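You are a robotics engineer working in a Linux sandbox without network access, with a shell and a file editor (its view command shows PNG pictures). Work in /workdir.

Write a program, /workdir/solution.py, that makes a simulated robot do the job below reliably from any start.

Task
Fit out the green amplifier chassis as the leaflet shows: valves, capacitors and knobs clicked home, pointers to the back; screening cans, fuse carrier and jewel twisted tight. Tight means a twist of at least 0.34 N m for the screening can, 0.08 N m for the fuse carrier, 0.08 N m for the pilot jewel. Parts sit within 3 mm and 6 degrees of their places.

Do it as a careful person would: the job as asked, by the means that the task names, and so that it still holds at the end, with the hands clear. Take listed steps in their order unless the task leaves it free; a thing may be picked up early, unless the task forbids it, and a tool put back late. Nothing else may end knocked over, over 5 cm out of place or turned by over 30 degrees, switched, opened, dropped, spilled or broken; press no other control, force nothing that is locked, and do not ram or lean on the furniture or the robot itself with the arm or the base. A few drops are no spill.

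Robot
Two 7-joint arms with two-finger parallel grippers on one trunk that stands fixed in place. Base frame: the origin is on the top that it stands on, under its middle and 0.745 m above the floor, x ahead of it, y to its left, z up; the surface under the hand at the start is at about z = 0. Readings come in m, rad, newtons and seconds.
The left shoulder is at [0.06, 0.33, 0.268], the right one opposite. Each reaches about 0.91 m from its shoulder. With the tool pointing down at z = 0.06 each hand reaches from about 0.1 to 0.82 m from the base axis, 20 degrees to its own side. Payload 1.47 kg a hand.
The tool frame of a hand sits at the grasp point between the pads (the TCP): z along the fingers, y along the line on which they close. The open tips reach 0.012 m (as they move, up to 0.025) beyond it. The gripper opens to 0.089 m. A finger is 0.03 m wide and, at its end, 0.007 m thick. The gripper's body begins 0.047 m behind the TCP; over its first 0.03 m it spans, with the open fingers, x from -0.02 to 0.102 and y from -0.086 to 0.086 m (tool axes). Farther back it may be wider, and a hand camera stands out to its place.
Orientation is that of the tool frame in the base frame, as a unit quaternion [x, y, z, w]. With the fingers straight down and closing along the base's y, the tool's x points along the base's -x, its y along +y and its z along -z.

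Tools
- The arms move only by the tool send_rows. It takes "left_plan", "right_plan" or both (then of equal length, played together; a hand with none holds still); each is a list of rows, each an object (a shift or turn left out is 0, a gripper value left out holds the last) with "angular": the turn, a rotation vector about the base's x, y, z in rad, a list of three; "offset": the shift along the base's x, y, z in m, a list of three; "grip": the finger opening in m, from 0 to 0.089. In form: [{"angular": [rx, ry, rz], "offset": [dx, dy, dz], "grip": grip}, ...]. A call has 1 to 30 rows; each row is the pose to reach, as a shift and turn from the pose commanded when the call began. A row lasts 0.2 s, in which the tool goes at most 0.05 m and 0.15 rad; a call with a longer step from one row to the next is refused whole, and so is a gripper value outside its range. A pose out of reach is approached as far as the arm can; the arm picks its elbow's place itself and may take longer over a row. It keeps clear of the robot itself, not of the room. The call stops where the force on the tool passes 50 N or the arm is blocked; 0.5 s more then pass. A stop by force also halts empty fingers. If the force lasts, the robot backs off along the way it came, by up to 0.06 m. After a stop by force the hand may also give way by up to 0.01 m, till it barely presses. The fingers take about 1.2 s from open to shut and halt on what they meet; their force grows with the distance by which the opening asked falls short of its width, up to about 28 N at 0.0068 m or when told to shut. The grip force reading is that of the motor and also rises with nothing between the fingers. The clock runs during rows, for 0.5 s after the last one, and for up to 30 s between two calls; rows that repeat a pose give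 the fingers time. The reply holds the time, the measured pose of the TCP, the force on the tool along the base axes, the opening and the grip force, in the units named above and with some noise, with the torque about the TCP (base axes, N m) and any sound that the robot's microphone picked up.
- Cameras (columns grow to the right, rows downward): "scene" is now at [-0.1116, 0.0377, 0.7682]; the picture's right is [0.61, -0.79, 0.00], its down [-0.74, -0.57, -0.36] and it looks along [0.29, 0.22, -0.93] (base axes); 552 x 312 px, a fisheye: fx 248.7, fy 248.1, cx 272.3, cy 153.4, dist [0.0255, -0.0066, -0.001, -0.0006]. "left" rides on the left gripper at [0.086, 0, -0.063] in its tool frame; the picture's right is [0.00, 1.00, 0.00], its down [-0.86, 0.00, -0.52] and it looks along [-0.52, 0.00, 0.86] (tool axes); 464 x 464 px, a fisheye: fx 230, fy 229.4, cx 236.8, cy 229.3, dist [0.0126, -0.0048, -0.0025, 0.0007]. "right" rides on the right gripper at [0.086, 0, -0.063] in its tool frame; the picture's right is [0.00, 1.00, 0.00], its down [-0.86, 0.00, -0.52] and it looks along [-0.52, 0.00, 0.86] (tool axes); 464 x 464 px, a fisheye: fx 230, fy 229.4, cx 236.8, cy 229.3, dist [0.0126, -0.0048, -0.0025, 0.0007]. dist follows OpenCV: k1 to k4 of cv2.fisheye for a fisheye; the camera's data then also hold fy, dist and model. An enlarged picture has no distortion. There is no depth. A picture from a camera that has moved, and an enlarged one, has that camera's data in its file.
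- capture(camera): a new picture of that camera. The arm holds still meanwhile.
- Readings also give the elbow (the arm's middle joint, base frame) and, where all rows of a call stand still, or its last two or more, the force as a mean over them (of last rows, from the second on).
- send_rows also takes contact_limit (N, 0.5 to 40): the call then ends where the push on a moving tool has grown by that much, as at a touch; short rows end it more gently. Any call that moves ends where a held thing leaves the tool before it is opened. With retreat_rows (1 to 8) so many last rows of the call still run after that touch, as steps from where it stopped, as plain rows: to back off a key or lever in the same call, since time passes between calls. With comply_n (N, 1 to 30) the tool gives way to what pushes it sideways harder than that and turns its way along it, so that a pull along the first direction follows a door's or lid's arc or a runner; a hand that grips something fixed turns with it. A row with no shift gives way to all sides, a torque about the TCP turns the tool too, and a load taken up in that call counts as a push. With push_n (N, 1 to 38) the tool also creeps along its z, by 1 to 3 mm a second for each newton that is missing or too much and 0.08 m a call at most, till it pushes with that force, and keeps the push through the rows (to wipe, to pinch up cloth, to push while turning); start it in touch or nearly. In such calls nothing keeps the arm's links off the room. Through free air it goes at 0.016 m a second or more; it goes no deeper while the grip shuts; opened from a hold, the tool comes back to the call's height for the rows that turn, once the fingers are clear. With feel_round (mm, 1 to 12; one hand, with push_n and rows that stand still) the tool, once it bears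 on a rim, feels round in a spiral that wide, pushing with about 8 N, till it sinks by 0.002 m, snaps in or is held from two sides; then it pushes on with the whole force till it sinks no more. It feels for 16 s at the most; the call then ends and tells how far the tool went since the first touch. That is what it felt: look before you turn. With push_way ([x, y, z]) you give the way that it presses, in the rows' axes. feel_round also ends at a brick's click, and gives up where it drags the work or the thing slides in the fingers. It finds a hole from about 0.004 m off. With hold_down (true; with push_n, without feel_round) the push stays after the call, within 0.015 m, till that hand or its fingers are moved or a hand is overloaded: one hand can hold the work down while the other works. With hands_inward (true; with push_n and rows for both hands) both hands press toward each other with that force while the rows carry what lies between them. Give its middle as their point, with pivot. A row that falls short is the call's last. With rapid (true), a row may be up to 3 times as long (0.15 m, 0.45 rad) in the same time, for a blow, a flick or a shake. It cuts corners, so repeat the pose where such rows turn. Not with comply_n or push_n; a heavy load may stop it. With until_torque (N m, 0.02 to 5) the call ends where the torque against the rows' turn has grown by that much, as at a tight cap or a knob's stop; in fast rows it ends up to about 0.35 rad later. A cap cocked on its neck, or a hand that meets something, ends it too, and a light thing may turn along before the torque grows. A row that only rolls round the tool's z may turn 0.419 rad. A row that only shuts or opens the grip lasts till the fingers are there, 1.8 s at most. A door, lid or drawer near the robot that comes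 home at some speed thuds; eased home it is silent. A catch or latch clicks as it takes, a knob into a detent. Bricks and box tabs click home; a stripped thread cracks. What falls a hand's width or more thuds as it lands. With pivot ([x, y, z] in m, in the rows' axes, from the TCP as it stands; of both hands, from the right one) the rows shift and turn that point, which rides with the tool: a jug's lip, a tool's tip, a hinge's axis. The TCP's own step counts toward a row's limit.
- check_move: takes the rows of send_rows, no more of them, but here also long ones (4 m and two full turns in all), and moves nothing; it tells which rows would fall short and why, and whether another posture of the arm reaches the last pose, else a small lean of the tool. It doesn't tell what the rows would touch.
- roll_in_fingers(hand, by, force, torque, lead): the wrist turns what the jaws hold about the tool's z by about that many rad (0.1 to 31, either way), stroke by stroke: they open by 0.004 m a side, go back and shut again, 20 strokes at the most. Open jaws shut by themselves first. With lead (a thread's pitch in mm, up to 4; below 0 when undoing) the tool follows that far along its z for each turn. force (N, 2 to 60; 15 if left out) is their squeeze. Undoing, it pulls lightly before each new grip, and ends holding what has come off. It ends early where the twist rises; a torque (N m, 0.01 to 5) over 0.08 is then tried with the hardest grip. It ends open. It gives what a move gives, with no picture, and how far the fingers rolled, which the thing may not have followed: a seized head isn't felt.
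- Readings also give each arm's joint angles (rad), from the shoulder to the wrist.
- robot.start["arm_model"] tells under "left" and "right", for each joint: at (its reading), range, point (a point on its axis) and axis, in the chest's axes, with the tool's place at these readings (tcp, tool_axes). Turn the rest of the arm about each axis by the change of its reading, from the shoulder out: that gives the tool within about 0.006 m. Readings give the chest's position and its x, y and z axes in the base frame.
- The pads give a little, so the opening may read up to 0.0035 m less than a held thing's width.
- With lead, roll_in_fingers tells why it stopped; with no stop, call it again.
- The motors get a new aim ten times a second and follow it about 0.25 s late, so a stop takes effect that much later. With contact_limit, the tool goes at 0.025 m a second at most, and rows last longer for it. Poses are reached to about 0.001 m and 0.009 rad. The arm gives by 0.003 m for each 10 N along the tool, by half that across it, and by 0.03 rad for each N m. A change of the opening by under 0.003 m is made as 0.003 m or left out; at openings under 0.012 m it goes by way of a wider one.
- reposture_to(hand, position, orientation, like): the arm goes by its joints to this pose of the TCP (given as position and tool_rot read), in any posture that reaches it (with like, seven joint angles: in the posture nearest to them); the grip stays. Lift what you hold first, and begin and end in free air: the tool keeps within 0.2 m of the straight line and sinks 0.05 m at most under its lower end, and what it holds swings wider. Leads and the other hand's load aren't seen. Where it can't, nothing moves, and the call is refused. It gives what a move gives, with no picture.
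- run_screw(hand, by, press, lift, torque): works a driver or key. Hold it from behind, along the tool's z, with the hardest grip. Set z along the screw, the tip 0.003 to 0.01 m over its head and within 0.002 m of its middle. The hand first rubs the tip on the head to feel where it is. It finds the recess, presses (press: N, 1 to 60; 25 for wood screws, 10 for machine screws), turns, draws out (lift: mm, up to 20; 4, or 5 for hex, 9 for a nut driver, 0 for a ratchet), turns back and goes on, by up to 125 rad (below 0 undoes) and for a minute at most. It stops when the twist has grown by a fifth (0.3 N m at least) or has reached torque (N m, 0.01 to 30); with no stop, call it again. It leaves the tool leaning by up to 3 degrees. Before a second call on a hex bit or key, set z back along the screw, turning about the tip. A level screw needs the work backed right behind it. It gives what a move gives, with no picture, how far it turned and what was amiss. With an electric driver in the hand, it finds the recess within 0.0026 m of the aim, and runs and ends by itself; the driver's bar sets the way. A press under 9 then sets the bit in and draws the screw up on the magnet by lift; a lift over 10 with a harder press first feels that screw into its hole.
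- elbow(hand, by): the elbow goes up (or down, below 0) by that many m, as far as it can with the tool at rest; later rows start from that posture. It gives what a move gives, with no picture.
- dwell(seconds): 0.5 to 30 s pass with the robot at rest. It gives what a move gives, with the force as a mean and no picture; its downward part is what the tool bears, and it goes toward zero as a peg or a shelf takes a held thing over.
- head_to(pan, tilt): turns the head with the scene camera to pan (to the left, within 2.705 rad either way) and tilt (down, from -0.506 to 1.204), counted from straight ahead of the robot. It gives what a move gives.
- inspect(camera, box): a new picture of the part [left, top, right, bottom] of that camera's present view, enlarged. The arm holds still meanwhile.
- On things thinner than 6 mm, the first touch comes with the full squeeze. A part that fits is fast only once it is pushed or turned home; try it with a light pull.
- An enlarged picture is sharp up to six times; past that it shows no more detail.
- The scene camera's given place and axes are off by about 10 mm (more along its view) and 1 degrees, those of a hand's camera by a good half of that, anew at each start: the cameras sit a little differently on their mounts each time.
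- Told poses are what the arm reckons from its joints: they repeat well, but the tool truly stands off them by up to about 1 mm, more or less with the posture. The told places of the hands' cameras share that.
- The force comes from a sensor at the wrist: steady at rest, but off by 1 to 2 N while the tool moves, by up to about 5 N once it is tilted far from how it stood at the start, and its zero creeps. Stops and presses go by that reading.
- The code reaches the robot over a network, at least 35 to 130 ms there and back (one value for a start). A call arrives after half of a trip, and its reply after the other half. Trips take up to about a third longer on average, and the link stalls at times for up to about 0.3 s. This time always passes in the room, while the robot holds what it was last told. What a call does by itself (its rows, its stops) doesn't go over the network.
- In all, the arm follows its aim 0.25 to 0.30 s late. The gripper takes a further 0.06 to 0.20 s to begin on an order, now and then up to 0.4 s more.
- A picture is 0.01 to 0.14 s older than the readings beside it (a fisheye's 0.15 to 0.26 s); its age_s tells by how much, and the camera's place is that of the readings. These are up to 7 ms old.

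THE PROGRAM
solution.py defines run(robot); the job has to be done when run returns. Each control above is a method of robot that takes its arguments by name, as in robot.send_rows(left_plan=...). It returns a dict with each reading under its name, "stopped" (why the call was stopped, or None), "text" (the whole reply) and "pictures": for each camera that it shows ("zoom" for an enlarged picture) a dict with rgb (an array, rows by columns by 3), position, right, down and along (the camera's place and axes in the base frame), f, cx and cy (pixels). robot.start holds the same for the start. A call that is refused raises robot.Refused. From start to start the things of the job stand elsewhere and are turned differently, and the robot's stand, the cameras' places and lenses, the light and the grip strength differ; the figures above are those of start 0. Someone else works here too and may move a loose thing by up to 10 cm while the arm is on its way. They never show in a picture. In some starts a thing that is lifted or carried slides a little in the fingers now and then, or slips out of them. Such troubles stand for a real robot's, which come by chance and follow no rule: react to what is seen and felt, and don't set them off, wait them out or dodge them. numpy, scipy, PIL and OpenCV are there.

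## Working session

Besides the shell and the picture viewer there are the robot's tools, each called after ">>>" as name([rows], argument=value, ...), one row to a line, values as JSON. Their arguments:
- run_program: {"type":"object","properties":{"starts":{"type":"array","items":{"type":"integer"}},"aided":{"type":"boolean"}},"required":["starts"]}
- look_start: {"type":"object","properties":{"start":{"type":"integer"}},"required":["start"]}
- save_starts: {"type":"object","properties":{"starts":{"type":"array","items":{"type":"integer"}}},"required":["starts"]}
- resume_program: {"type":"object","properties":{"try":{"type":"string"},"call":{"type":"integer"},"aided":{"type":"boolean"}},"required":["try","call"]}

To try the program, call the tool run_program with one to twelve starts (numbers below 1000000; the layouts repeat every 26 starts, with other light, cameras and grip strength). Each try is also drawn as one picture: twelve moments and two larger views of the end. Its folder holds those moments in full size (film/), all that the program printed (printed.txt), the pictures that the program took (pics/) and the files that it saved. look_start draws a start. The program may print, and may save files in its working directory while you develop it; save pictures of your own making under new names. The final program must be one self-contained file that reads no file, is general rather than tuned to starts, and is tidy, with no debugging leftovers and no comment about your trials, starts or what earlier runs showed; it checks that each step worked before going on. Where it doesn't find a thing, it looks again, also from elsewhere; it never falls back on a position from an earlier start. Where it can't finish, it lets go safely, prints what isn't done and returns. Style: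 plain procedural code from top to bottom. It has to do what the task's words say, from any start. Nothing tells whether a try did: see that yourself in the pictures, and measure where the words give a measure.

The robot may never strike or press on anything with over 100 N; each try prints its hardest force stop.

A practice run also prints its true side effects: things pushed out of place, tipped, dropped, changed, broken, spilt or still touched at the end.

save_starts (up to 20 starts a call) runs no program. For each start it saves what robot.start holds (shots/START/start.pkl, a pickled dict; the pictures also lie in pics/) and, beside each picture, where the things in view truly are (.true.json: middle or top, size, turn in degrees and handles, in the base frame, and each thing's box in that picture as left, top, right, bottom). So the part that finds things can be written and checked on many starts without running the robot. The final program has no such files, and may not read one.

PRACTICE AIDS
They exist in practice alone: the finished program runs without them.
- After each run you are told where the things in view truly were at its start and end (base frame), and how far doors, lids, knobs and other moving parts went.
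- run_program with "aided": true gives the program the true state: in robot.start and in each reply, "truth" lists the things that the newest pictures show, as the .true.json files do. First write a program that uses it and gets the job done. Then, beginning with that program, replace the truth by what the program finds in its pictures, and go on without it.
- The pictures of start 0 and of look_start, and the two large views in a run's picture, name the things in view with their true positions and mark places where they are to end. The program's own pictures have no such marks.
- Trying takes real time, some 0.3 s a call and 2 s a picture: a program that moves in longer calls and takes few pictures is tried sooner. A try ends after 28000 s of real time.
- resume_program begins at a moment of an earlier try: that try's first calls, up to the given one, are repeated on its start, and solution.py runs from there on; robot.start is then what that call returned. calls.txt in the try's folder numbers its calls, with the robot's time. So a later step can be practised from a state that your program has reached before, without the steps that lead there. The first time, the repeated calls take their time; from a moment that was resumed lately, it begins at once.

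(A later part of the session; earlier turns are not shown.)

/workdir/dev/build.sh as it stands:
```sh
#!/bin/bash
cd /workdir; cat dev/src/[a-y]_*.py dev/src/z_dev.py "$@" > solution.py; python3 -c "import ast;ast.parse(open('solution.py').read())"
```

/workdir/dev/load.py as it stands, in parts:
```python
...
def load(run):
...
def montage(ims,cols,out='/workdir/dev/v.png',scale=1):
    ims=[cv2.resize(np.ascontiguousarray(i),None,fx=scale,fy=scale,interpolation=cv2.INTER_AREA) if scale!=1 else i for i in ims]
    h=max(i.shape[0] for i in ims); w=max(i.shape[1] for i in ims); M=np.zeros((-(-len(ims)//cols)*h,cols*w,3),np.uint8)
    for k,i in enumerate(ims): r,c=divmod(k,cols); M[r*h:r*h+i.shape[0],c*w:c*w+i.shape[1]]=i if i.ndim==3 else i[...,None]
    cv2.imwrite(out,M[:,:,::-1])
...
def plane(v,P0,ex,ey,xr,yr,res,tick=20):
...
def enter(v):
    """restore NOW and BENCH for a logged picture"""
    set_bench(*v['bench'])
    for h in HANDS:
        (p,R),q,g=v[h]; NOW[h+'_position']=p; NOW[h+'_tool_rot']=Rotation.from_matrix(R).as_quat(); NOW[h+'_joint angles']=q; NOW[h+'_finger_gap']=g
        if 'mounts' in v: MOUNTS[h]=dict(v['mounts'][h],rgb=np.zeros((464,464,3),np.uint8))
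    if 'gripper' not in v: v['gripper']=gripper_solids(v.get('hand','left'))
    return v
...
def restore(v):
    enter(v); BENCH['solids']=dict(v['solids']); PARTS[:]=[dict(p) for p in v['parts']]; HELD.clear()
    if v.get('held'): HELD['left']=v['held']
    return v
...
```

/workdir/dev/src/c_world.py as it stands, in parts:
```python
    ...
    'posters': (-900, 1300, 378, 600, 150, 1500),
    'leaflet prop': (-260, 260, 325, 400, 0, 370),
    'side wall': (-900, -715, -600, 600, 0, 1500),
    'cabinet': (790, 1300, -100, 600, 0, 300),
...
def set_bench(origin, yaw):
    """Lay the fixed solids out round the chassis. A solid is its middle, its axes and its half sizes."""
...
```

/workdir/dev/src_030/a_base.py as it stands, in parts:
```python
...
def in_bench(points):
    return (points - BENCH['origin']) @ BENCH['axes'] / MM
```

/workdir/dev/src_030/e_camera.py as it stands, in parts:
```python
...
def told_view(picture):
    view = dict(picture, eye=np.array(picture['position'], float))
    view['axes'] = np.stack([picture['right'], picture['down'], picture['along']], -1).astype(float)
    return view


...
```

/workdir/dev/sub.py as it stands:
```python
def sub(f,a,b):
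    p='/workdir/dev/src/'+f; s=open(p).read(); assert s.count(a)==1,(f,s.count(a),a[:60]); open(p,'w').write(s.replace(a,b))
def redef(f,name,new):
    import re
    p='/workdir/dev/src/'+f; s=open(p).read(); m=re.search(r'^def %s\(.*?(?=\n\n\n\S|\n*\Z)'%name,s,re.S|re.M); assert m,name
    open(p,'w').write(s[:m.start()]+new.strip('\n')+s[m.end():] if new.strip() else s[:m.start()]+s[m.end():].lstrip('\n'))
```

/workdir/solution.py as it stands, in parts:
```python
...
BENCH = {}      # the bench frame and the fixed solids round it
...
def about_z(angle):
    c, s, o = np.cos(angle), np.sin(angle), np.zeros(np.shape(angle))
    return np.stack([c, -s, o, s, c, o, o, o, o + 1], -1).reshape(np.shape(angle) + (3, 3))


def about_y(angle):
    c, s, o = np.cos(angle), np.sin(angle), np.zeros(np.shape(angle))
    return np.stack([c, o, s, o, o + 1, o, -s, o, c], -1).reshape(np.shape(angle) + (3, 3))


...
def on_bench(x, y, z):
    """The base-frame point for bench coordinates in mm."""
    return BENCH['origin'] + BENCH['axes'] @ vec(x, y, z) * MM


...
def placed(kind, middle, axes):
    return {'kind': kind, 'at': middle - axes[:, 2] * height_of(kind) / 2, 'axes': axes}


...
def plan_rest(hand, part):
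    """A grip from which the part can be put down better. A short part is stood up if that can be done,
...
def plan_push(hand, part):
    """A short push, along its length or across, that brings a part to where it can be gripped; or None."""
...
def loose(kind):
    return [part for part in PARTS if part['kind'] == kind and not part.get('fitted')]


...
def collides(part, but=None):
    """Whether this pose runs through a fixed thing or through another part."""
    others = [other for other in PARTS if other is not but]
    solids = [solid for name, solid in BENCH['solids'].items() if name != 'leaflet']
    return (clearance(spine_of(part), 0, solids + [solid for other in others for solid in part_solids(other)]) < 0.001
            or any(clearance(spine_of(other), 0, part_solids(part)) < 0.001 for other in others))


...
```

View /workdir/dev/v.png

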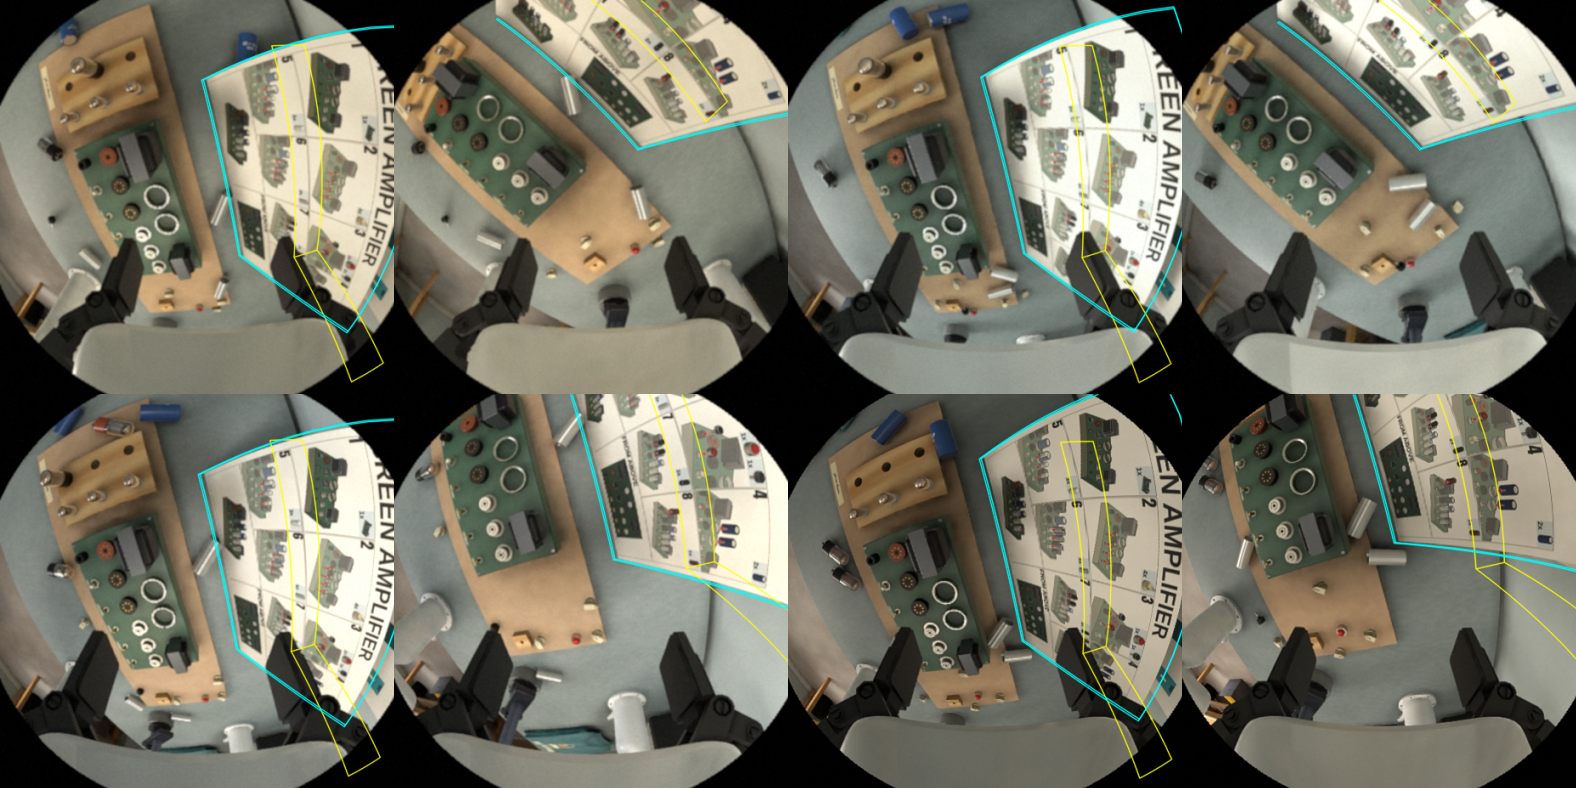

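```bash
cd /workdir; cat > dev/t56.py <<'E'
exec(open('/workdir/dev/load.py').read())
from PIL import Image
ims=[]
for run in ('031_start29','030_start28','030_start33','026_start40','030_start45','030_start47'):
    L=load(run); S=[w for w in L if w['tag']=='close'][0]; enter(S); got={}
    for f in sorted(glob.glob(f'/workdir/runs/{run}/pics/*_left.json'))[2:12]:
        d=json.load(open(f)); v=told_view(dict(d,rgb=np.array(Image.open(f[:-4]+'png').convert('RGB')))); b=in_bench(v['eye'])
        if abs(b[0])>300 and b[1]>0: got[np.sign(b[0])]=v
    for s,v in sorted(got.items()):
        ims.append(plane(v,(0,385,0),(1,0,0),(0,0,1),(s*230-120,s*230+120),(-40,320),0.9,40))
montage(ims,6)
E
python3 dev/t56.py
```

```text
(no output)
```

View /workdir/dev/v.png

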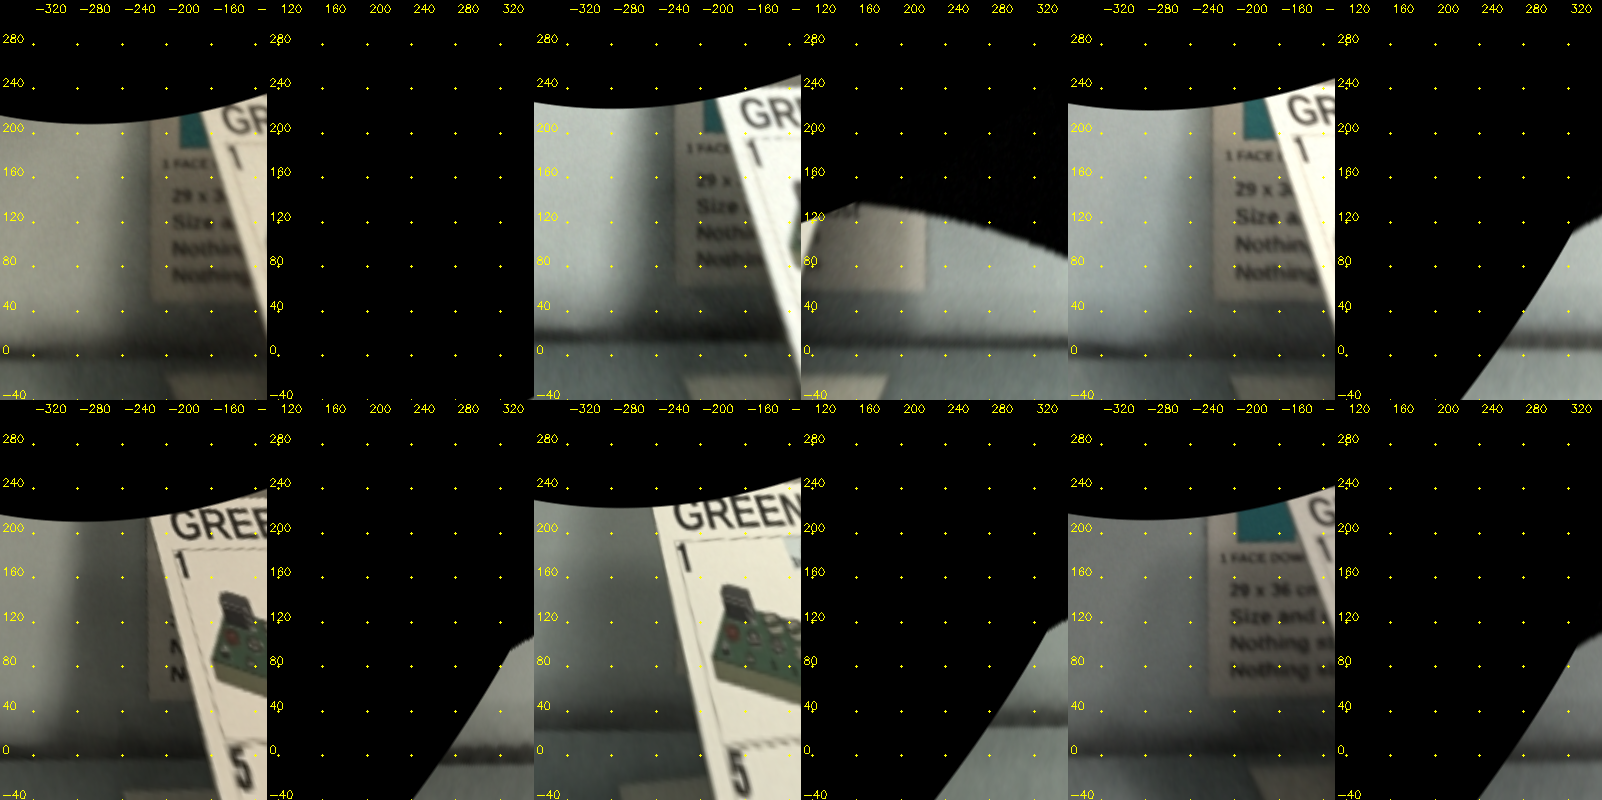

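```bash
cd /workdir; python3 - <<'E'
exec(open('/workdir/dev/sub.py').read())
sub('c_world.py',"""    'leaflet prop': (-260, 260, 325, 400, 0, 370),
""","""    'behind the leaflet': (-215, 215, 325, 400, 0, 370),
""")
E
cat > dev/t57.py <<'E'
exec(open('/workdir/dev/load.py').read())
L=load('031_start29'); hand='left'
v=restore([v for v in L if v['n']>772 and v['tag']=='close'][0]); part=loose('can')[0]
kept={k:BENCH['solids'][k] for k in ('leaflet','leaflet foot')}; set_bench(BENCH['origin'],BENCH['yaw']); BENCH['solids'].update(kept)
for x,y,h in ((351,384,-0.07),(351,386,0),(351,386,-0.1),(351,386.5,0.03),(320,386,0),(300,386,0),(270,386,0),(400,386,0),(500,386,0),(550,386,0),(-300,386,0),(-350,386,0)):
    part.update(placed('can',on_bench(x,y,14.6),about_z(BENCH['yaw']+h)@about_y(np.pi/2))); t=time.time(); f=plan_rest(hand,part)
    print(x,y,h,collides(part,part),'%.0fs'%(time.time()-t),f and (float(round(f['cost'],1)),float(round(f['width'],3)),float(round(f['gap'],3)),in_bench(f['position']).round(),(BENCH['axes'].T@f['axes']).T.round(2).tolist()), not f and bool(plan_push(hand,part)))
E
OMP_NUM_THREADS=1 python3 dev/t57.py | cut -c1-200; dev/build.sh; python3 -m py_compile solution.py; grep -n "^ *[0-9]* .* \(inspect\|dwell\)" runs/031_start29/calls.txt | sed -n 1,2p; sed -n 765,776p runs/031_start29/calls.txt
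```

```text
351 384 -0.07 False 1s (2.7, 0.07, 0.086, array([350., 369.,  26.]), [[-0.06, -0.79, -0.61], [-1.0, 0.07, -0.0], [0.04, 0.61, -0.79]]) False
351 386 0 False 1s (2.7, 0.07, 0.086, array([351., 371.,  26.]), [[-0.0, -0.79, -0.61], [-1.0, 0.0, -0.0], [0.0, 0.61, -0.79]]) False
351 386 -0.1 False 1s (2.9, 0.07, 0.086, array([349., 369.,  26.]), [[-0.08, -0.79, -0.61], [-1.0, 0.1, -0.0], [0.06, 0.61, -0.79]]) False
351 386.5 0.03 False 1s (2.7, 0.07, 0.086, array([351., 371.,  26.]), [[0.02, -0.79, -0.61], [-1.0, -0.03, -0.0], [-0.02, 0.61, -0.79]]) False
320 386 0 False 1s (2.7, 0.07, 0.086, array([320., 371.,  26.]), [[-0.0, -0.79, -0.61], [-1.0, 0.0, -0.0], [0.0, 0.61, -0.79]]) False
300 386 0 False 2s None False
270 386 0 False 2s None False
400 386 0 False 1s (2.7, 0.07, 0.086, array([400., 371.,  26.]), [[-0.0, -0.79, -0.61], [-1.0, 0.0, -0.0], [0.0, 0.61, -0.79]]) False
500 386 0 False 1s (2.8, 0.07, 0.086, array([500., 371.,  26.]), [[-0.0, -0.79, -0.61], [-1.0, 0.0, -0.0], [0.0, 0.61, -0.79]]) False
550 386 0 False 1s (3.9, 0.07, 0.086, array([550., 365.,  26.]), [[-0.0, -0.87, -0.5], [-1.0, 0.0, -0.0], [0.0, 0.5, -0.87]]) False
-300 386 0 False 1s None False
-350 386 0 False 1s None False
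5:5 7.5 s dwell
7:7 7.7 s inspect
765 1151.6 s inspect
766 1154.1 s reposture_to
767 1155.2 s reposture_to
768 1156.2 s dwell
769 1156.2 s inspect
770 1159.6 s reposture_to
771 1160.7 s dwell
772 1160.7 s inspect
773 1166.5 s reposture_to
774 1169.2 s reposture_to
775 1170.2 s dwell
776 1170.2 s inspect
```

>>> run_program(starts=[29,49,55,75,35,37,52,53,54,56,57,58], aided=true)

```text
start 29: the program ran to its end; ended at 1256 s after 781 calls; force stops 0; side effects: none; picture: runs/032_start29/film.png
truly, at the start (base frame, m): brown-footed valve middle [0.872, 0.532, 0.016], turned -142.0 degrees; black-footed valve middle [0.658, 0.459, 0.06], turned -135.0 degrees; black-footed valve middle [0.462, 0.51, 0.023], turned 97.0 degrees; small glass valve middle [0.66, 0.361, 0.049], turned -135.0 degrees; screening can middle [0.531, 0.109, 0.015], turned -76.0 degrees; small glass valve middle [0.61, 0.411, 0.049], turned -135.0 degrees; screening can middle [0.33, -0.03, 0.027], turned -69.0 degrees; small glass valve middle [0.561, 0.46, 0.049], turned -135.0 degrees; screening can middle [0.209, 0.327, 0.015], turned -21.0 degrees; tall can capacitor middle [0.818, 0.236, 0.018], turned -63.0 degrees; tall can capacitor middle [0.717, 0.587, 0.025], turned 58.0 degrees; pointer knob middle [0.214, -0.091, 0.011], turned 30.0 degrees; pointer knob middle [0.275, -0.071, 0.023], turned -135.0 degrees; pointer knob middle [0.225, 0.079, 0.023], turned -127.0 degrees; pointer knob middle [0.099, 0.178, 0.011], turned 14.0 degrees; fuse carrier middle [0.252, 0.47, 0.012], turned -72.0 degrees
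truly, at the end (base frame, m): brown-footed valve middle [0.54, 0.345, 0.109], turned 90.0 degrees; black-footed valve middle [0.462, 0.267, 0.109], turned -134.0 degrees; black-footed valve middle [0.501, 0.306, 0.109], turned 121.0 degrees; screening can middle [0.423, 0.228, 0.099], turned -81.0 degrees; screening can middle [0.358, 0.163, 0.099], turned 101.0 degrees; screening can middle [0.39, 0.195, 0.099], turned -126.0 degrees; tall can capacitor middle [0.479, 0.199, 0.098], turned 47.0 degrees; tall can capacitor middle [0.518, 0.238, 0.098], turned -86.0 degrees; pointer knob middle [0.426, 0.303, 0.076], turned -135.0 degrees; pointer knob middle [0.324, 0.201, 0.076], turned -135.0 degrees; pointer knob middle [0.358, 0.235, 0.076], turned -135.0 degrees; pointer knob middle [0.392, 0.269, 0.076], turned -135.0 degrees; fuse carrier middle [0.504, 0.385, 0.081], turned -175.0 degrees; pilot jewel middle [0.464, 0.345, 0.078], turned -41.0 degrees
All parts are fitted.

start 49: the program ran to its end; ended at 1262 s after 728 calls; force stops 0; side effects: none; picture: runs/032_start49/film.png
truly, at the start (base frame, m): brown-footed valve middle [0.929, 0.328, 0.016], turned -50.0 degrees; black-footed valve middle [0.658, 0.459, 0.06], turned -135.0 degrees; black-footed valve middle [0.505, 0.632, 0.016], turned -34.0 degrees; small glass valve middle [0.66, 0.361, 0.049], turned -135.0 degrees; screening can middle [0.605, 0.187, 0.015], turned -44.0 degrees; small glass valve middle [0.61, 0.411, 0.049], turned -135.0 degrees; screening can middle [0.234, -0.068, 0.026], turned -173.0 degrees; small glass valve middle [0.561, 0.46, 0.049], turned -135.0 degrees; screening can middle [0.191, 0.303, 0.015], turned -94.0 degrees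; tall can capacitor middle [0.861, 0.387, 0.018], turned -175.0 degrees; tall can capacitor middle [0.693, 0.508, 0.03], turned 46.0 degrees; pointer knob middle [0.305, -0.041, 0.023], turned -61.0 degrees; pointer knob middle [0.172, -0.004, 0.023], turned -169.0 degrees; pointer knob middle [0.307, 0.099, 0.023], turned -25.0 degrees; pointer knob middle [0.283, 0.305, 0.023], turned 63.0 degrees; fuse carrier middle [0.118, 0.19, 0.012], turned 31.0 degrees
truly, at the end (base frame, m): brown-footed valve middle [0.54, 0.344, 0.109], turned -57.0 degrees; black-footed valve middle [0.462, 0.266, 0.109], turned -135.0 degrees; black-footed valve middle [0.501, 0.306, 0.109], turned -139.0 degrees; small glass valve middle [0.358, 0.163, 0.098], turned -90.0 degrees; screening can middle [0.423, 0.228, 0.099], turned 167.0 degrees; screening can middle [0.39, 0.195, 0.099], turned 115.0 degrees; screening can middle [0.358, 0.163, 0.099], turned -3.0 degrees; tall can capacitor middle [0.479, 0.199, 0.098], turned -18.0 degrees; tall can capacitor middle [0.518, 0.238, 0.098], turned -62.0 degrees; pointer knob middle [0.391, 0.269, 0.076], turned -135.0 degrees; pointer knob middle [0.324, 0.201, 0.076], turned -135.0 degrees; pointer knob middle [0.357, 0.235, 0.076], turned -135.0 degrees; pointer knob middle [0.425, 0.303, 0.076], turned -135.0 degrees; fuse carrier middle [0.504, 0.385, 0.081], turned 115.0 degrees; pilot jewel middle [0.464, 0.345, 0.078], turned 58.0 degrees
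All parts are fitted.

start 55: the program ran to its end; ended at 1343 s after 834 calls; force stops 0; side effects: none; picture: runs/032_start55/film.png
truly, at the start (base frame, m): brown-footed valve middle [0.872, 0.532, 0.016], turned -142.0 degrees; black-footed valve middle [0.658, 0.459, 0.06], turned -135.0 degrees; black-footed valve middle [0.462, 0.51, 0.023], turned 97.0 degrees; small glass valve middle [0.66, 0.361, 0.049], turned -135.0 degrees; screening can middle [0.531, 0.109, 0.015], turned -76.0 degrees; small glass valve middle [0.61, 0.411, 0.049], turned -135.0 degrees; screening can middle [0.33, -0.03, 0.027], turned -69.0 degrees; small glass valve middle [0.561, 0.46, 0.049], turned -135.0 degrees; screening can middle [0.209, 0.327, 0.015], turned -21.0 degrees; tall can capacitor middle [0.818, 0.236, 0.018], turned -63.0 degrees; tall can capacitor middle [0.717, 0.587, 0.025], turned 58.0 degrees; pointer knob middle [0.214, -0.091, 0.011], turned 30.0 degrees; pointer knob middle [0.275, -0.071, 0.023], turned -135.0 degrees; pointer knob middle [0.225, 0.079, 0.023], turned -127.0 degrees; pointer knob middle [0.099, 0.178, 0.011], turned 14.0 degrees; fuse carrier middle [0.252, 0.47, 0.012], turned -72.0 degrees
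truly, at the end (base frame, m): brown-footed valve middle [0.54, 0.345, 0.109], turned 88.0 degrees; black-footed valve middle [0.464, 0.266, 0.11], turned -105.0 degrees; black-footed valve middle [0.501, 0.306, 0.109], turned 137.0 degrees; screening can middle [0.423, 0.228, 0.099], turned -26.0 degrees; screening can middle [0.358, 0.163, 0.099], turned 121.0 degrees; screening can middle [0.39, 0.195, 0.099], turned -120.0 degrees; tall can capacitor middle [0.479, 0.199, 0.098], turned 44.0 degrees; tall can capacitor middle [0.518, 0.238, 0.098], turned -82.0 degrees; pointer knob middle [0.425, 0.303, 0.076], turned -135.0 degrees; pointer knob middle [0.323, 0.201, 0.076], turned -135.0 degrees; pointer knob middle [0.357, 0.235, 0.076], turned -135.0 degrees; pointer knob middle [0.391, 0.269, 0.076], turned -135.0 degrees; fuse carrier middle [0.504, 0.385, 0.081], turned 99.0 degrees; pilot jewel middle [0.464, 0.345, 0.078], turned -70.0 degrees
All parts are fitted.

start 75: the program ran to its end; ended at 1477 s after 882 calls; force stops 0; side effects: none; picture: runs/032_start75/film.png
truly, at the start (base frame, m): brown-footed valve middle [0.929, 0.328, 0.016], turned -50.0 degrees; black-footed valve middle [0.658, 0.459, 0.06], turned -135.0 degrees; black-footed valve middle [0.505, 0.632, 0.016], turned -34.0 degrees; small glass valve middle [0.66, 0.361, 0.049], turned -135.0 degrees; screening can middle [0.605, 0.187, 0.015], turned -44.0 degrees; small glass valve middle [0.61, 0.411, 0.049], turned -135.0 degrees; screening can middle [0.234, -0.068, 0.026], turned -173.0 degrees; small glass valve middle [0.561, 0.46, 0.049], turned -135.0 degrees; screening can middle [0.191, 0.303, 0.015], turned -94.0 degrees; tall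 can capacitor middle [0.861, 0.387, 0.018], turned -175.0 degrees; tall can capacitor middle [0.693, 0.508, 0.03], turned 46.0 degrees; pointer knob middle [0.305, -0.041, 0.023], turned -61.0 degrees; pointer knob middle [0.172, -0.004, 0.023], turned -169.0 degrees; pointer knob middle [0.307, 0.099, 0.023], turned -25.0 degrees; pointer knob middle [0.283, 0.305, 0.023], turned 63.0 degrees; fuse carrier middle [0.118, 0.19, 0.012], turned 31.0 degrees
truly, at the end (base frame, m): brown-footed valve middle [0.54, 0.344, 0.109], turned -49.0 degrees; black-footed valve middle [0.462, 0.266, 0.109], turned -134.0 degrees; black-footed valve middle [0.501, 0.306, 0.109], turned -134.0 degrees; screening can middle [0.423, 0.228, 0.099], turned -10.0 degrees; screening can middle [0.39, 0.195, 0.099], turned 116.0 degrees; small glass valve middle [0.358, 0.162, 0.098], turned -132.0 degrees; screening can middle [0.358, 0.163, 0.099], turned -4.0 degrees; tall can capacitor middle [0.479, 0.199, 0.098], turned -27.0 degrees; tall can capacitor middle [0.518, 0.238, 0.098], turned -90.0 degrees; pointer knob middle [0.358, 0.235, 0.076], turned -135.0 degrees; pointer knob middle [0.392, 0.269, 0.076], turned -135.0 degrees; pointer knob middle [0.324, 0.201, 0.076], turned -135.0 degrees; pointer knob middle [0.426, 0.303, 0.076], turned -135.0 degrees; fuse carrier middle [0.504, 0.384, 0.081], turned 88.0 degrees; pilot jewel middle [0.464, 0.345, 0.078], turned 54.0 degrees
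All parts are fitted.

start 35: the program ran to its end; ended at 1287 s after 770 calls; force stops 0; side effects: none; picture: runs/032_start35/film.png
truly, at the start (base frame, m): brown-footed valve middle [0.8, 0.465, 0.028], turned 39.0 degrees; black-footed valve middle [0.46, 0.457, 0.028], turned 112.0 degrees; black-footed valve middle [0.412, 0.395, 0.027], turned 26.0 degrees; small glass valve middle [0.66, 0.361, 0.049], turned -135.0 degrees; screening can middle [0.532, 0.12, 0.021], turned 7.0 degrees; small glass valve middle [0.61, 0.411, 0.049], turned -135.0 degrees; screening can middle [0.224, 0.107, 0.027], turned 127.0 degrees; small glass valve middle [0.561, 0.46, 0.049], turned -135.0 degrees; screening can middle [0.298, 0.31, 0.026], turned -63.0 degrees; tall can capacitor middle [0.8, 0.324, 0.017], turned 112.0 degrees; tall can capacitor middle [0.733, 0.328, 0.025], turned -87.0 degrees; pointer knob middle [0.348, -0.09, 0.009], turned -53.0 degrees; pointer knob middle [0.258, -0.107, 0.023], turned -114.0 degrees; pointer knob middle [0.361, 0.003, 0.023], turned 127.0 degrees; pointer knob middle [0.123, 0.112, 0.023], turned 147.0 degrees; fuse carrier middle [0.212, 0.157, 0.024], turned 90.0 degrees
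truly, at the end (base frame, m): brown-footed valve middle [0.54, 0.345, 0.109], turned 114.0 degrees; black-footed valve middle [0.462, 0.267, 0.109], turned 112.0 degrees; black-footed valve middle [0.501, 0.306, 0.109], turned 100.0 degrees; screening can middle [0.423, 0.228, 0.099], turned -17.0 degrees; screening can middle [0.358, 0.163, 0.099], turned 80.0 degrees; screening can middle [0.39, 0.195, 0.099], turned 167.0 degrees; tall can capacitor middle [0.518, 0.238, 0.098], turned 105.0 degrees; tall can capacitor middle [0.479, 0.199, 0.098], turned -118.0 degrees; pointer knob middle [0.425, 0.303, 0.076], turned -135.0 degrees; pointer knob middle [0.357, 0.235, 0.076], turned -135.0 degrees; pointer knob middle [0.323, 0.201, 0.076], turned -135.0 degrees; pointer knob middle [0.391, 0.269, 0.076], turned -135.0 degrees; fuse carrier middle [0.504, 0.385, 0.081], turned 115.0 degrees; pilot jewel middle [0.464, 0.345, 0.078], turned 162.0 degrees
All parts are fitted.

start 37: the program ran to its end; ended at 1561 s after 978 calls; force stops 0; side effects: none; picture: runs/032_start37/film.png
truly, at the start (base frame, m): brown-footed valve middle [0.827, 0.438, 0.025], turned -79.0 degrees; black-footed valve middle [0.429, 0.395, 0.028], turned 101.0 degrees; black-footed valve middle [0.533, 0.586, 0.022], turned 86.0 degrees; small glass valve middle [0.66, 0.361, 0.049], turned -135.0 degrees; screening can middle [0.486, 0.055, 0.015], turned -68.0 degrees; small glass valve middle [0.61, 0.411, 0.049], turned -135.0 degrees; screening can middle [0.178, -0.078, 0.014], turned -128.0 degrees; small glass valve middle [0.561, 0.46, 0.049], turned -135.0 degrees; screening can middle [0.215, 0.164, 0.027], turned -73.0 degrees;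 tall can capacitor middle [0.771, 0.292, 0.017], turned 74.0 degrees; tall can capacitor middle [0.736, 0.488, 0.03], turned -33.0 degrees; pointer knob middle [0.304, 0.04, 0.023], turned 81.0 degrees; pointer knob middle [0.226, 0.098, 0.023], turned 70.0 degrees; pointer knob middle [0.229, -0.104, 0.011], turned 28.0 degrees; pointer knob middle [0.238, 0.291, 0.011], turned 58.0 degrees; fuse carrier middle [0.14, 0.091, 0.024], turned 48.0 degrees
truly, at the end (base frame, m): brown-footed valve middle [0.54, 0.345, 0.109], turned 80.0 degrees; black-footed valve middle [0.501, 0.306, 0.109], turned 103.0 degrees; black-footed valve middle [0.462, 0.267, 0.109], turned 59.0 degrees; screening can middle [0.423, 0.228, 0.099], turned 139.0 degrees; small glass valve middle [0.358, 0.162, 0.098], turned -120.0 degrees; screening can middle [0.358, 0.162, 0.099], turned 92.0 degrees; screening can middle [0.39, 0.195, 0.099], turned -93.0 degrees; tall can capacitor middle [0.518, 0.238, 0.098], turned -107.0 degrees; tall can capacitor middle [0.479, 0.199, 0.098], turned -111.0 degrees; pointer knob middle [0.275, 0.118, 0.023], turned 111.0 degrees; pointer knob middle [0.324, 0.201, 0.076], turned -134.0 degrees; pointer knob middle [0.391, 0.269, 0.076], turned -135.0 degrees; pointer knob middle [0.358, 0.235, 0.076], turned -135.0 degrees; fuse carrier middle [0.503, 0.385, 0.081], turned -169.0 degrees; pilot jewel middle [0.464, 0.345, 0.078], turned 63.0 degrees
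The capacitor slipped out of the fingers.
Not done: a knob

start 52: the program ran to its end; ended at 1745 s after 1043 calls; force stops 0; side effects: none; picture: runs/032_start52/film.png
truly, at the start (base frame, m): brown-footed valve middle [0.793, 0.419, 0.027], turned 89.0 degrees; black-footed valve middle [0.525, 0.5, 0.028], turned -37.0 degrees; black-footed valve middle [0.367, 0.5, 0.016], turned 17.0 degrees; small glass valve middle [0.66, 0.361, 0.049], turned -135.0 degrees; screening can middle [0.593, 0.18, 0.021], turned 55.0 degrees; small glass valve middle [0.61, 0.411, 0.049], turned -135.0 degrees; screening can middle [0.24, -0.022, 0.027], turned -35.0 degrees; small glass valve middle [0.561, 0.46, 0.049], turned -135.0 degrees; screening can middle [0.072, 0.001, 0.015], turned 24.0 degrees; tall can capacitor middle [0.77, 0.497, 0.029], turned -149.0 degrees; tall can capacitor middle [0.695, 0.557, 0.029], turned -77.0 degrees; pointer knob middle [0.318, -0.102, 0.009], turned -57.0 degrees; pointer knob middle [0.29, -0.001, 0.023], turned 27.0 degrees; pointer knob middle [0.215, -0.072, 0.023], turned 72.0 degrees; pointer knob middle [0.138, 0.198, 0.009], turned 18.0 degrees; fuse carrier middle [0.225, 0.099, 0.024], turned -41.0 degrees
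truly, at the end (base frame, m): brown-footed valve middle [0.54, 0.344, 0.109], turned 111.0 degrees; black-footed valve middle [0.501, 0.306, 0.109], turned 108.0 degrees; black-footed valve middle [0.462, 0.267, 0.109], turned 89.0 degrees; small glass valve middle [0.358, 0.163, 0.098], turned -134.0 degrees; screening can middle [0.423, 0.228, 0.099], turned 108.0 degrees; screening can middle [0.391, 0.195, 0.099], turned -142.0 degrees; small glass valve middle [0.391, 0.196, 0.099], turned -165.0 degrees; screening can middle [0.358, 0.163, 0.099], turned -106.0 degrees; tall can capacitor middle [0.479, 0.199, 0.098], turned 24.0 degrees; tall can capacitor middle [0.519, 0.238, 0.098], turned -82.0 degrees; pointer knob middle [0.392, 0.269, 0.076], turned -135.0 degrees; pointer knob middle [0.324, 0.201, 0.076], turned -135.0 degrees; pointer knob middle [0.358, 0.235, 0.076], turned -135.0 degrees; pointer knob middle [0.138, 0.198, 0.009], turned 18.0 degrees; fuse carrier middle [0.504, 0.385, 0.081], turned 121.0 degrees; pilot jewel middle [0.464, 0.345, 0.078], turned 86.0 degrees
Not done: a knob

start 53: the program ran to its end; ended at 1957 s after 1398 calls; force stops 0; side effects: none; picture: runs/032_start53/film.png
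truly, at the start (base frame, m): brown-footed valve middle [0.734, 0.475, 0.028], turned 24.0 degrees; black-footed valve middle [0.436, 0.43, 0.027], turned 60.0 degrees; black-footed valve middle [0.581, 0.581, 0.027], turned -112.0 degrees; small glass valve middle [0.66, 0.361, 0.049], turned -135.0 degrees; screening can middle [0.457, -0.05, 0.015], turned 131.0 degrees; small glass valve middle [0.61, 0.411, 0.049], turned -135.0 degrees; screening can middle [0.223, 0.086, 0.027], turned 175.0 degrees; small glass valve middle [0.561, 0.46, 0.049], turned -135.0 degrees; screening can middle [0.216, 0.287, 0.015], turned -116.0 degrees; tall can capacitor middle [0.799, 0.466, 0.029], turned -132.0 degrees; tall can capacitor middle [0.719, 0.563, 0.028], turned 71.0 degrees; pointer knob middle [0.294, -0.078, 0.023], turned -17.0 degrees; pointer knob middle [0.162, -0.069, 0.009], turned 38.0 degrees; pointer knob middle [0.273, -0.027, 0.023], turned 104.0 degrees; pointer knob middle [0.121, 0.167, 0.011], turned -117.0 degrees; fuse carrier middle [0.224, 0.152, 0.024], turned 48.0 degrees
truly, at the end (base frame, m): brown-footed valve middle [0.54, 0.344, 0.109], turned 121.0 degrees; black-footed valve middle [0.444, 0.423, 0.027], turned 38.0 degrees; black-footed valve middle [0.462, 0.266, 0.109], turned 93.0 degrees; screening can middle [0.358, 0.162, 0.099], turned 135.0 degrees; screening can middle [0.423, 0.227, 0.099], turned -23.0 degrees; screening can middle [0.39, 0.195, 0.099], turned 133.0 degrees; tall can capacitor middle [0.479, 0.198, 0.098], turned -104.0 degrees; tall can capacitor middle [0.518, 0.238, 0.098], turned -133.0 degrees; pointer knob middle [0.294, -0.078, 0.023], turned -17.0 degrees; pointer knob middle [0.391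, 0.269, 0.076], turned -135.0 degrees; pointer knob middle [0.323, 0.201, 0.076], turned -136.0 degrees; pointer knob middle [0.357, 0.235, 0.076], turned -135.0 degrees; fuse carrier middle [0.504, 0.384, 0.081], turned 139.0 degrees; pilot jewel middle [0.464, 0.345, 0.078], turned 3.0 degrees
Not done: a knob, a black-footed valve

start 54: the program ran to its end; ended at 1222 s after 751 calls; force stops 0; side effects: none; picture: runs/032_start54/film.png
truly, at the start (base frame, m): brown-footed valve middle [0.843, 0.646, 0.016], turned -138.0 degrees; black-footed valve middle [0.694, 0.494, 0.06], turned -135.0 degrees; black-footed valve middle [0.412, 0.575, 0.016], turned 159.0 degrees; small glass valve middle [0.695, 0.397, 0.049], turned -135.0 degrees; screening can middle [0.407, 0.052, 0.026], turned -169.0 degrees; small glass valve middle [0.646, 0.446, 0.049], turned -135.0 degrees; screening can middle [0.339, 0.015, 0.027], turned -123.0 degrees; small glass valve middle [0.596, 0.496, 0.049], turned -135.0 degrees; screening can middle [0.181, 0.325, 0.015], turned 94.0 degrees; tall can capacitor middle [0.841, 0.443, 0.026], turned -37.0 degrees; tall can capacitor middle [0.795, 0.513, 0.029], turned 148.0 degrees; pointer knob middle [0.345, -0.067, 0.009], turned -38.0 degrees; pointer knob middle [0.29, -0.032, 0.023], turned 128.0 degrees; pointer knob middle [0.303, 0.136, 0.023], turned -49.0 degrees; pointer knob middle [0.169, 0.142, 0.023], turned -46.0 degrees; fuse carrier middle [0.192, 0.056, 0.023], turned -52.0 degrees
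truly, at the end (base frame, m): brown-footed valve middle [0.575, 0.38, 0.109], turned 87.0 degrees; black-footed valve middle [0.497, 0.302, 0.109], turned -105.0 degrees; black-footed valve middle [0.536, 0.341, 0.109], turned 57.0 degrees; small glass valve middle [0.393, 0.198, 0.098], turned -75.0 degrees; screening can middle [0.426, 0.23, 0.099], turned 33.0 degrees; screening can middle [0.458, 0.263, 0.099], turned 82.0 degrees; screening can middle [0.393, 0.198, 0.099], turned 128.0 degrees; tall can capacitor middle [0.554, 0.274, 0.098], turned -173.0 degrees; tall can capacitor middle [0.514, 0.234, 0.098], turned -107.0 degrees; pointer knob middle [0.461, 0.338, 0.076], turned -135.0 degrees; pointer knob middle [0.359, 0.236, 0.076], turned -135.0 degrees; pointer knob middle [0.427, 0.304, 0.076], turned -135.0 degrees; pointer knob middle [0.393, 0.27, 0.076], turned -135.0 degrees; fuse carrier middle [0.539, 0.42, 0.081], turned 116.0 degrees; pilot jewel middle [0.499, 0.38, 0.078], turned -129.0 degrees
All parts are fitted.

start 56: the program ran to its end; ended at 1355 s after 821 calls; force stops 0; side effects: none; picture: runs/032_start56/film.png
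truly, at the start (base frame, m): brown-footed valve middle [0.822, 0.273, 0.016], turned -37.0 degrees; black-footed valve middle [0.426, 0.456, 0.026], turned 168.0 degrees; black-footed valve middle [0.564, 0.567, 0.027], turned 82.0 degrees; small glass valve middle [0.66, 0.361, 0.049], turned -135.0 degrees; screening can middle [0.542, 0.105, 0.015], turned -88.0 degrees; small glass valve middle [0.61, 0.411, 0.049], turned -135.0 degrees; screening can middle [0.335, 0.122, 0.027], turned 41.0 degrees; small glass valve middle [0.561, 0.46, 0.049], turned -135.0 degrees; screening can middle [0.315, 0.278, 0.027], turned -89.0 degrees; tall can capacitor middle [0.755, 0.513, 0.029], turned -111.0 degrees; tall can capacitor middle [0.737, 0.458, 0.029], turned -148.0 degrees; pointer knob middle [0.229, -0.066, 0.023], turned -148.0 degrees; pointer knob middle [0.225, 0.058, 0.023], turned -103.0 degrees; pointer knob middle [0.32, 0.0, 0.023], turned 149.0 degrees; pointer knob middle [0.09, 0.153, 0.011], turned -90.0 degrees; fuse carrier middle [0.277, 0.343, 0.012], turned -26.0 degrees
truly, at the end (base frame, m): brown-footed valve middle [0.54, 0.344, 0.109], turned 152.0 degrees; black-footed valve middle [0.501, 0.306, 0.109], turned 100.0 degrees; black-footed valve middle [0.462, 0.267, 0.109], turned 85.0 degrees; small glass valve middle [0.358, 0.163, 0.098], turned -78.0 degrees; screening can middle [0.423, 0.228, 0.099], turned 149.0 degrees; screening can middle [0.358, 0.162, 0.099], turned 96.0 degrees; screening can middle [0.39, 0.195, 0.099], turned 140.0 degrees; tall can capacitor middle [0.518, 0.238, 0.098], turned -172.0 degrees; tall can capacitor middle [0.479, 0.199, 0.098], turned -77.0 degrees; pointer knob middle [0.391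, 0.269, 0.076], turned -135.0 degrees; pointer knob middle [0.323, 0.201, 0.076], turned -135.0 degrees; pointer knob middle [0.357, 0.235, 0.076], turned -135.0 degrees; pointer knob middle [0.425, 0.303, 0.076], turned -135.0 degrees; fuse carrier middle [0.503, 0.385, 0.081], turned -154.0 degrees; pilot jewel middle [0.464, 0.345, 0.078], turned -150.0 degrees
All parts are fitted.

start 57: the program ran to its end; ended at 1469 s after 854 calls; force stops 0; side effects: none; picture: runs/032_start57/film.png
truly, at the start (base frame, m): brown-footed valve middle [0.739, 0.463, 0.028], turned 44.0 degrees; black-footed valve middle [0.393, 0.393, 0.028], turned 14.0 degrees; black-footed valve middle [0.442, 0.453, 0.027], turned 107.0 degrees; small glass valve middle [0.66, 0.361, 0.049], turned -135.0 degrees; screening can middle [0.545, 0.117, 0.014], turned 87.0 degrees; small glass valve middle [0.61, 0.411, 0.049], turned -135.0 degrees; screening can middle [0.339, 0.082, 0.027], turned -16.0 degrees; small glass valve middle [0.561, 0.46, 0.049], turned -135.0 degrees; screening can middle [0.256, 0.212, 0.027], turned -68.0 degrees; tall can capacitor middle [0.84, 0.456, 0.018], turned -71.0 degrees; tall can capacitor middle [0.719, 0.542, 0.029], turned 69.0 degrees; pointer knob middle [0.236, 0.045, 0.023], turned -143.0 degrees; pointer knob middle [0.196, -0.043, 0.023], turned -81.0 degrees; pointer knob middle [0.142, -0.019, 0.011], turned -130.0 degrees; pointer knob middle [0.066, 0.116, 0.009], turned 100.0 degrees; fuse carrier middle [0.242, 0.311, 0.012], turned -134.0 degrees
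truly, at the end (base frame, m): brown-footed valve middle [0.54, 0.344, 0.109], turned 111.0 degrees; black-footed valve middle [0.501, 0.305, 0.109], turned 76.0 degrees; black-footed valve middle [0.462, 0.267, 0.109], turned 134.0 degrees; screening can middle [0.423, 0.228, 0.099], turned 67.0 degrees; screening can middle [0.39, 0.195, 0.099], turned 122.0 degrees; small glass valve middle [0.358, 0.163, 0.098], turned -117.0 degrees; screening can middle [0.358, 0.163, 0.099], turned 63.0 degrees; tall can capacitor middle [0.519, 0.238, 0.098], turned -180.0 degrees; tall can capacitor middle [0.479, 0.199, 0.098], turned 46.0 degrees; pointer knob middle [0.358, 0.235, 0.076], turned -135.0 degrees; pointer knob middle [0.324, 0.201, 0.076], turned -135.0 degrees; pointer knob middle [0.392, 0.269, 0.076], turned -135.0 degrees; pointer knob middle [0.426, 0.303, 0.076], turned -135.0 degrees; fuse carrier middle [0.504, 0.385, 0.081], turned -145.0 degrees; pilot jewel middle [0.464, 0.345, 0.078], turned 12.0 degrees
The knob slipped out of the fingers.
The capacitor slipped out of the fingers.
All parts are fitted.

start 58: the program ran to its end; ended at 1348 s after 801 calls; force stops 0; side effects: none; picture: runs/032_start58/film.png
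truly, at the start (base frame, m): brown-footed valve middle [0.796, 0.404, 0.025], turned -6.0 degrees; black-footed valve middle [0.563, 0.553, 0.028], turned 119.0 degrees; black-footed valve middle [0.423, 0.416, 0.028], turned 110.0 degrees; small glass valve middle [0.66, 0.361, 0.049], turned -135.0 degrees; screening can middle [0.504, 0.065, 0.014], turned -7.0 degrees; small glass valve middle [0.61, 0.411, 0.049], turned -135.0 degrees; screening can middle [0.304, -0.018, 0.027], turned 100.0 degrees; small glass valve middle [0.561, 0.46, 0.049], turned -135.0 degrees; screening can middle [0.278, 0.277, 0.027], turned 127.0 degrees; tall can capacitor middle [0.766, 0.519, 0.028], turned 35.0 degrees; tall can capacitor middle [0.722, 0.569, 0.026], turned 13.0 degrees; pointer knob middle [0.21, -0.085, 0.014], turned -21.0 degrees; pointer knob middle [0.334, 0.041, 0.023], turned -20.0 degrees; pointer knob middle [0.195, 0.021, 0.023], turned -44.0 degrees; pointer knob middle [0.13, 0.182, 0.009], turned 6.0 degrees; fuse carrier middle [0.253, 0.212, 0.024], turned -120.0 degrees
truly, at the end (base frame, m): brown-footed valve middle [0.54, 0.345, 0.109], turned 90.0 degrees; black-footed valve middle [0.462, 0.268, 0.109], turned 92.0 degrees; black-footed valve middle [0.501, 0.306, 0.109], turned 103.0 degrees; screening can middle [0.423, 0.228, 0.099], turned -150.0 degrees; small glass valve middle [0.358, 0.163, 0.098], turned -126.0 degrees; screening can middle [0.39, 0.195, 0.099], turned 119.0 degrees; screening can middle [0.358, 0.163, 0.099], turned 160.0 degrees; tall can capacitor middle [0.479, 0.199, 0.098], turned -107.0 degrees; tall can capacitor middle [0.518, 0.238, 0.098], turned -108.0 degrees; pointer knob middle [0.392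, 0.269, 0.076], turned -135.0 degrees; pointer knob middle [0.358, 0.235, 0.076], turned -135.0 degrees; pointer knob middle [0.324, 0.201, 0.076], turned -135.0 degrees; pointer knob middle [0.426, 0.303, 0.076], turned -135.0 degrees; fuse carrier middle [0.504, 0.385, 0.081], turned 96.0 degrees; pilot jewel middle [0.464, 0.345, 0.078], turned 28.0 degrees
All parts are fitted.
```

```bash
cd /workdir; ls; ls runs | tail -30; wc -l dev/src/*.py
```

```text
__pycache__
dev
pics
runs
shots
solution.py
start0
026_start44
027_start44
028_start44
029_start40
030_start28
030_start29
030_start30
030_start31
030_start33
030_start45
030_start46
030_start47
030_start48
030_start49
030_start50
030_start51
031_start29
031_start49
032_start29
032_start35
032_start37
032_start49
032_start52
032_start53
032_start54
032_start55
032_start56
032_start57
032_start58
032_start75
    71 dev/src/a_base.py
   101 dev/src/b_arm.py
   121 dev/src/c_world.py
   217 dev/src/d_motion.py
   109 dev/src/e_camera.py
   161 dev/src/f_bench.py
    96 dev/src/g_parts.py
   283 dev/src/h_vision.py
   279 dev/src/i_plan.py
   185 dev/src/j_stock.py
   255 dev/src/k_work.py
    81 dev/src/l_twist.py
   137 dev/src/m_main.py
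    63 dev/src/z_dev.py
  2159 total
```

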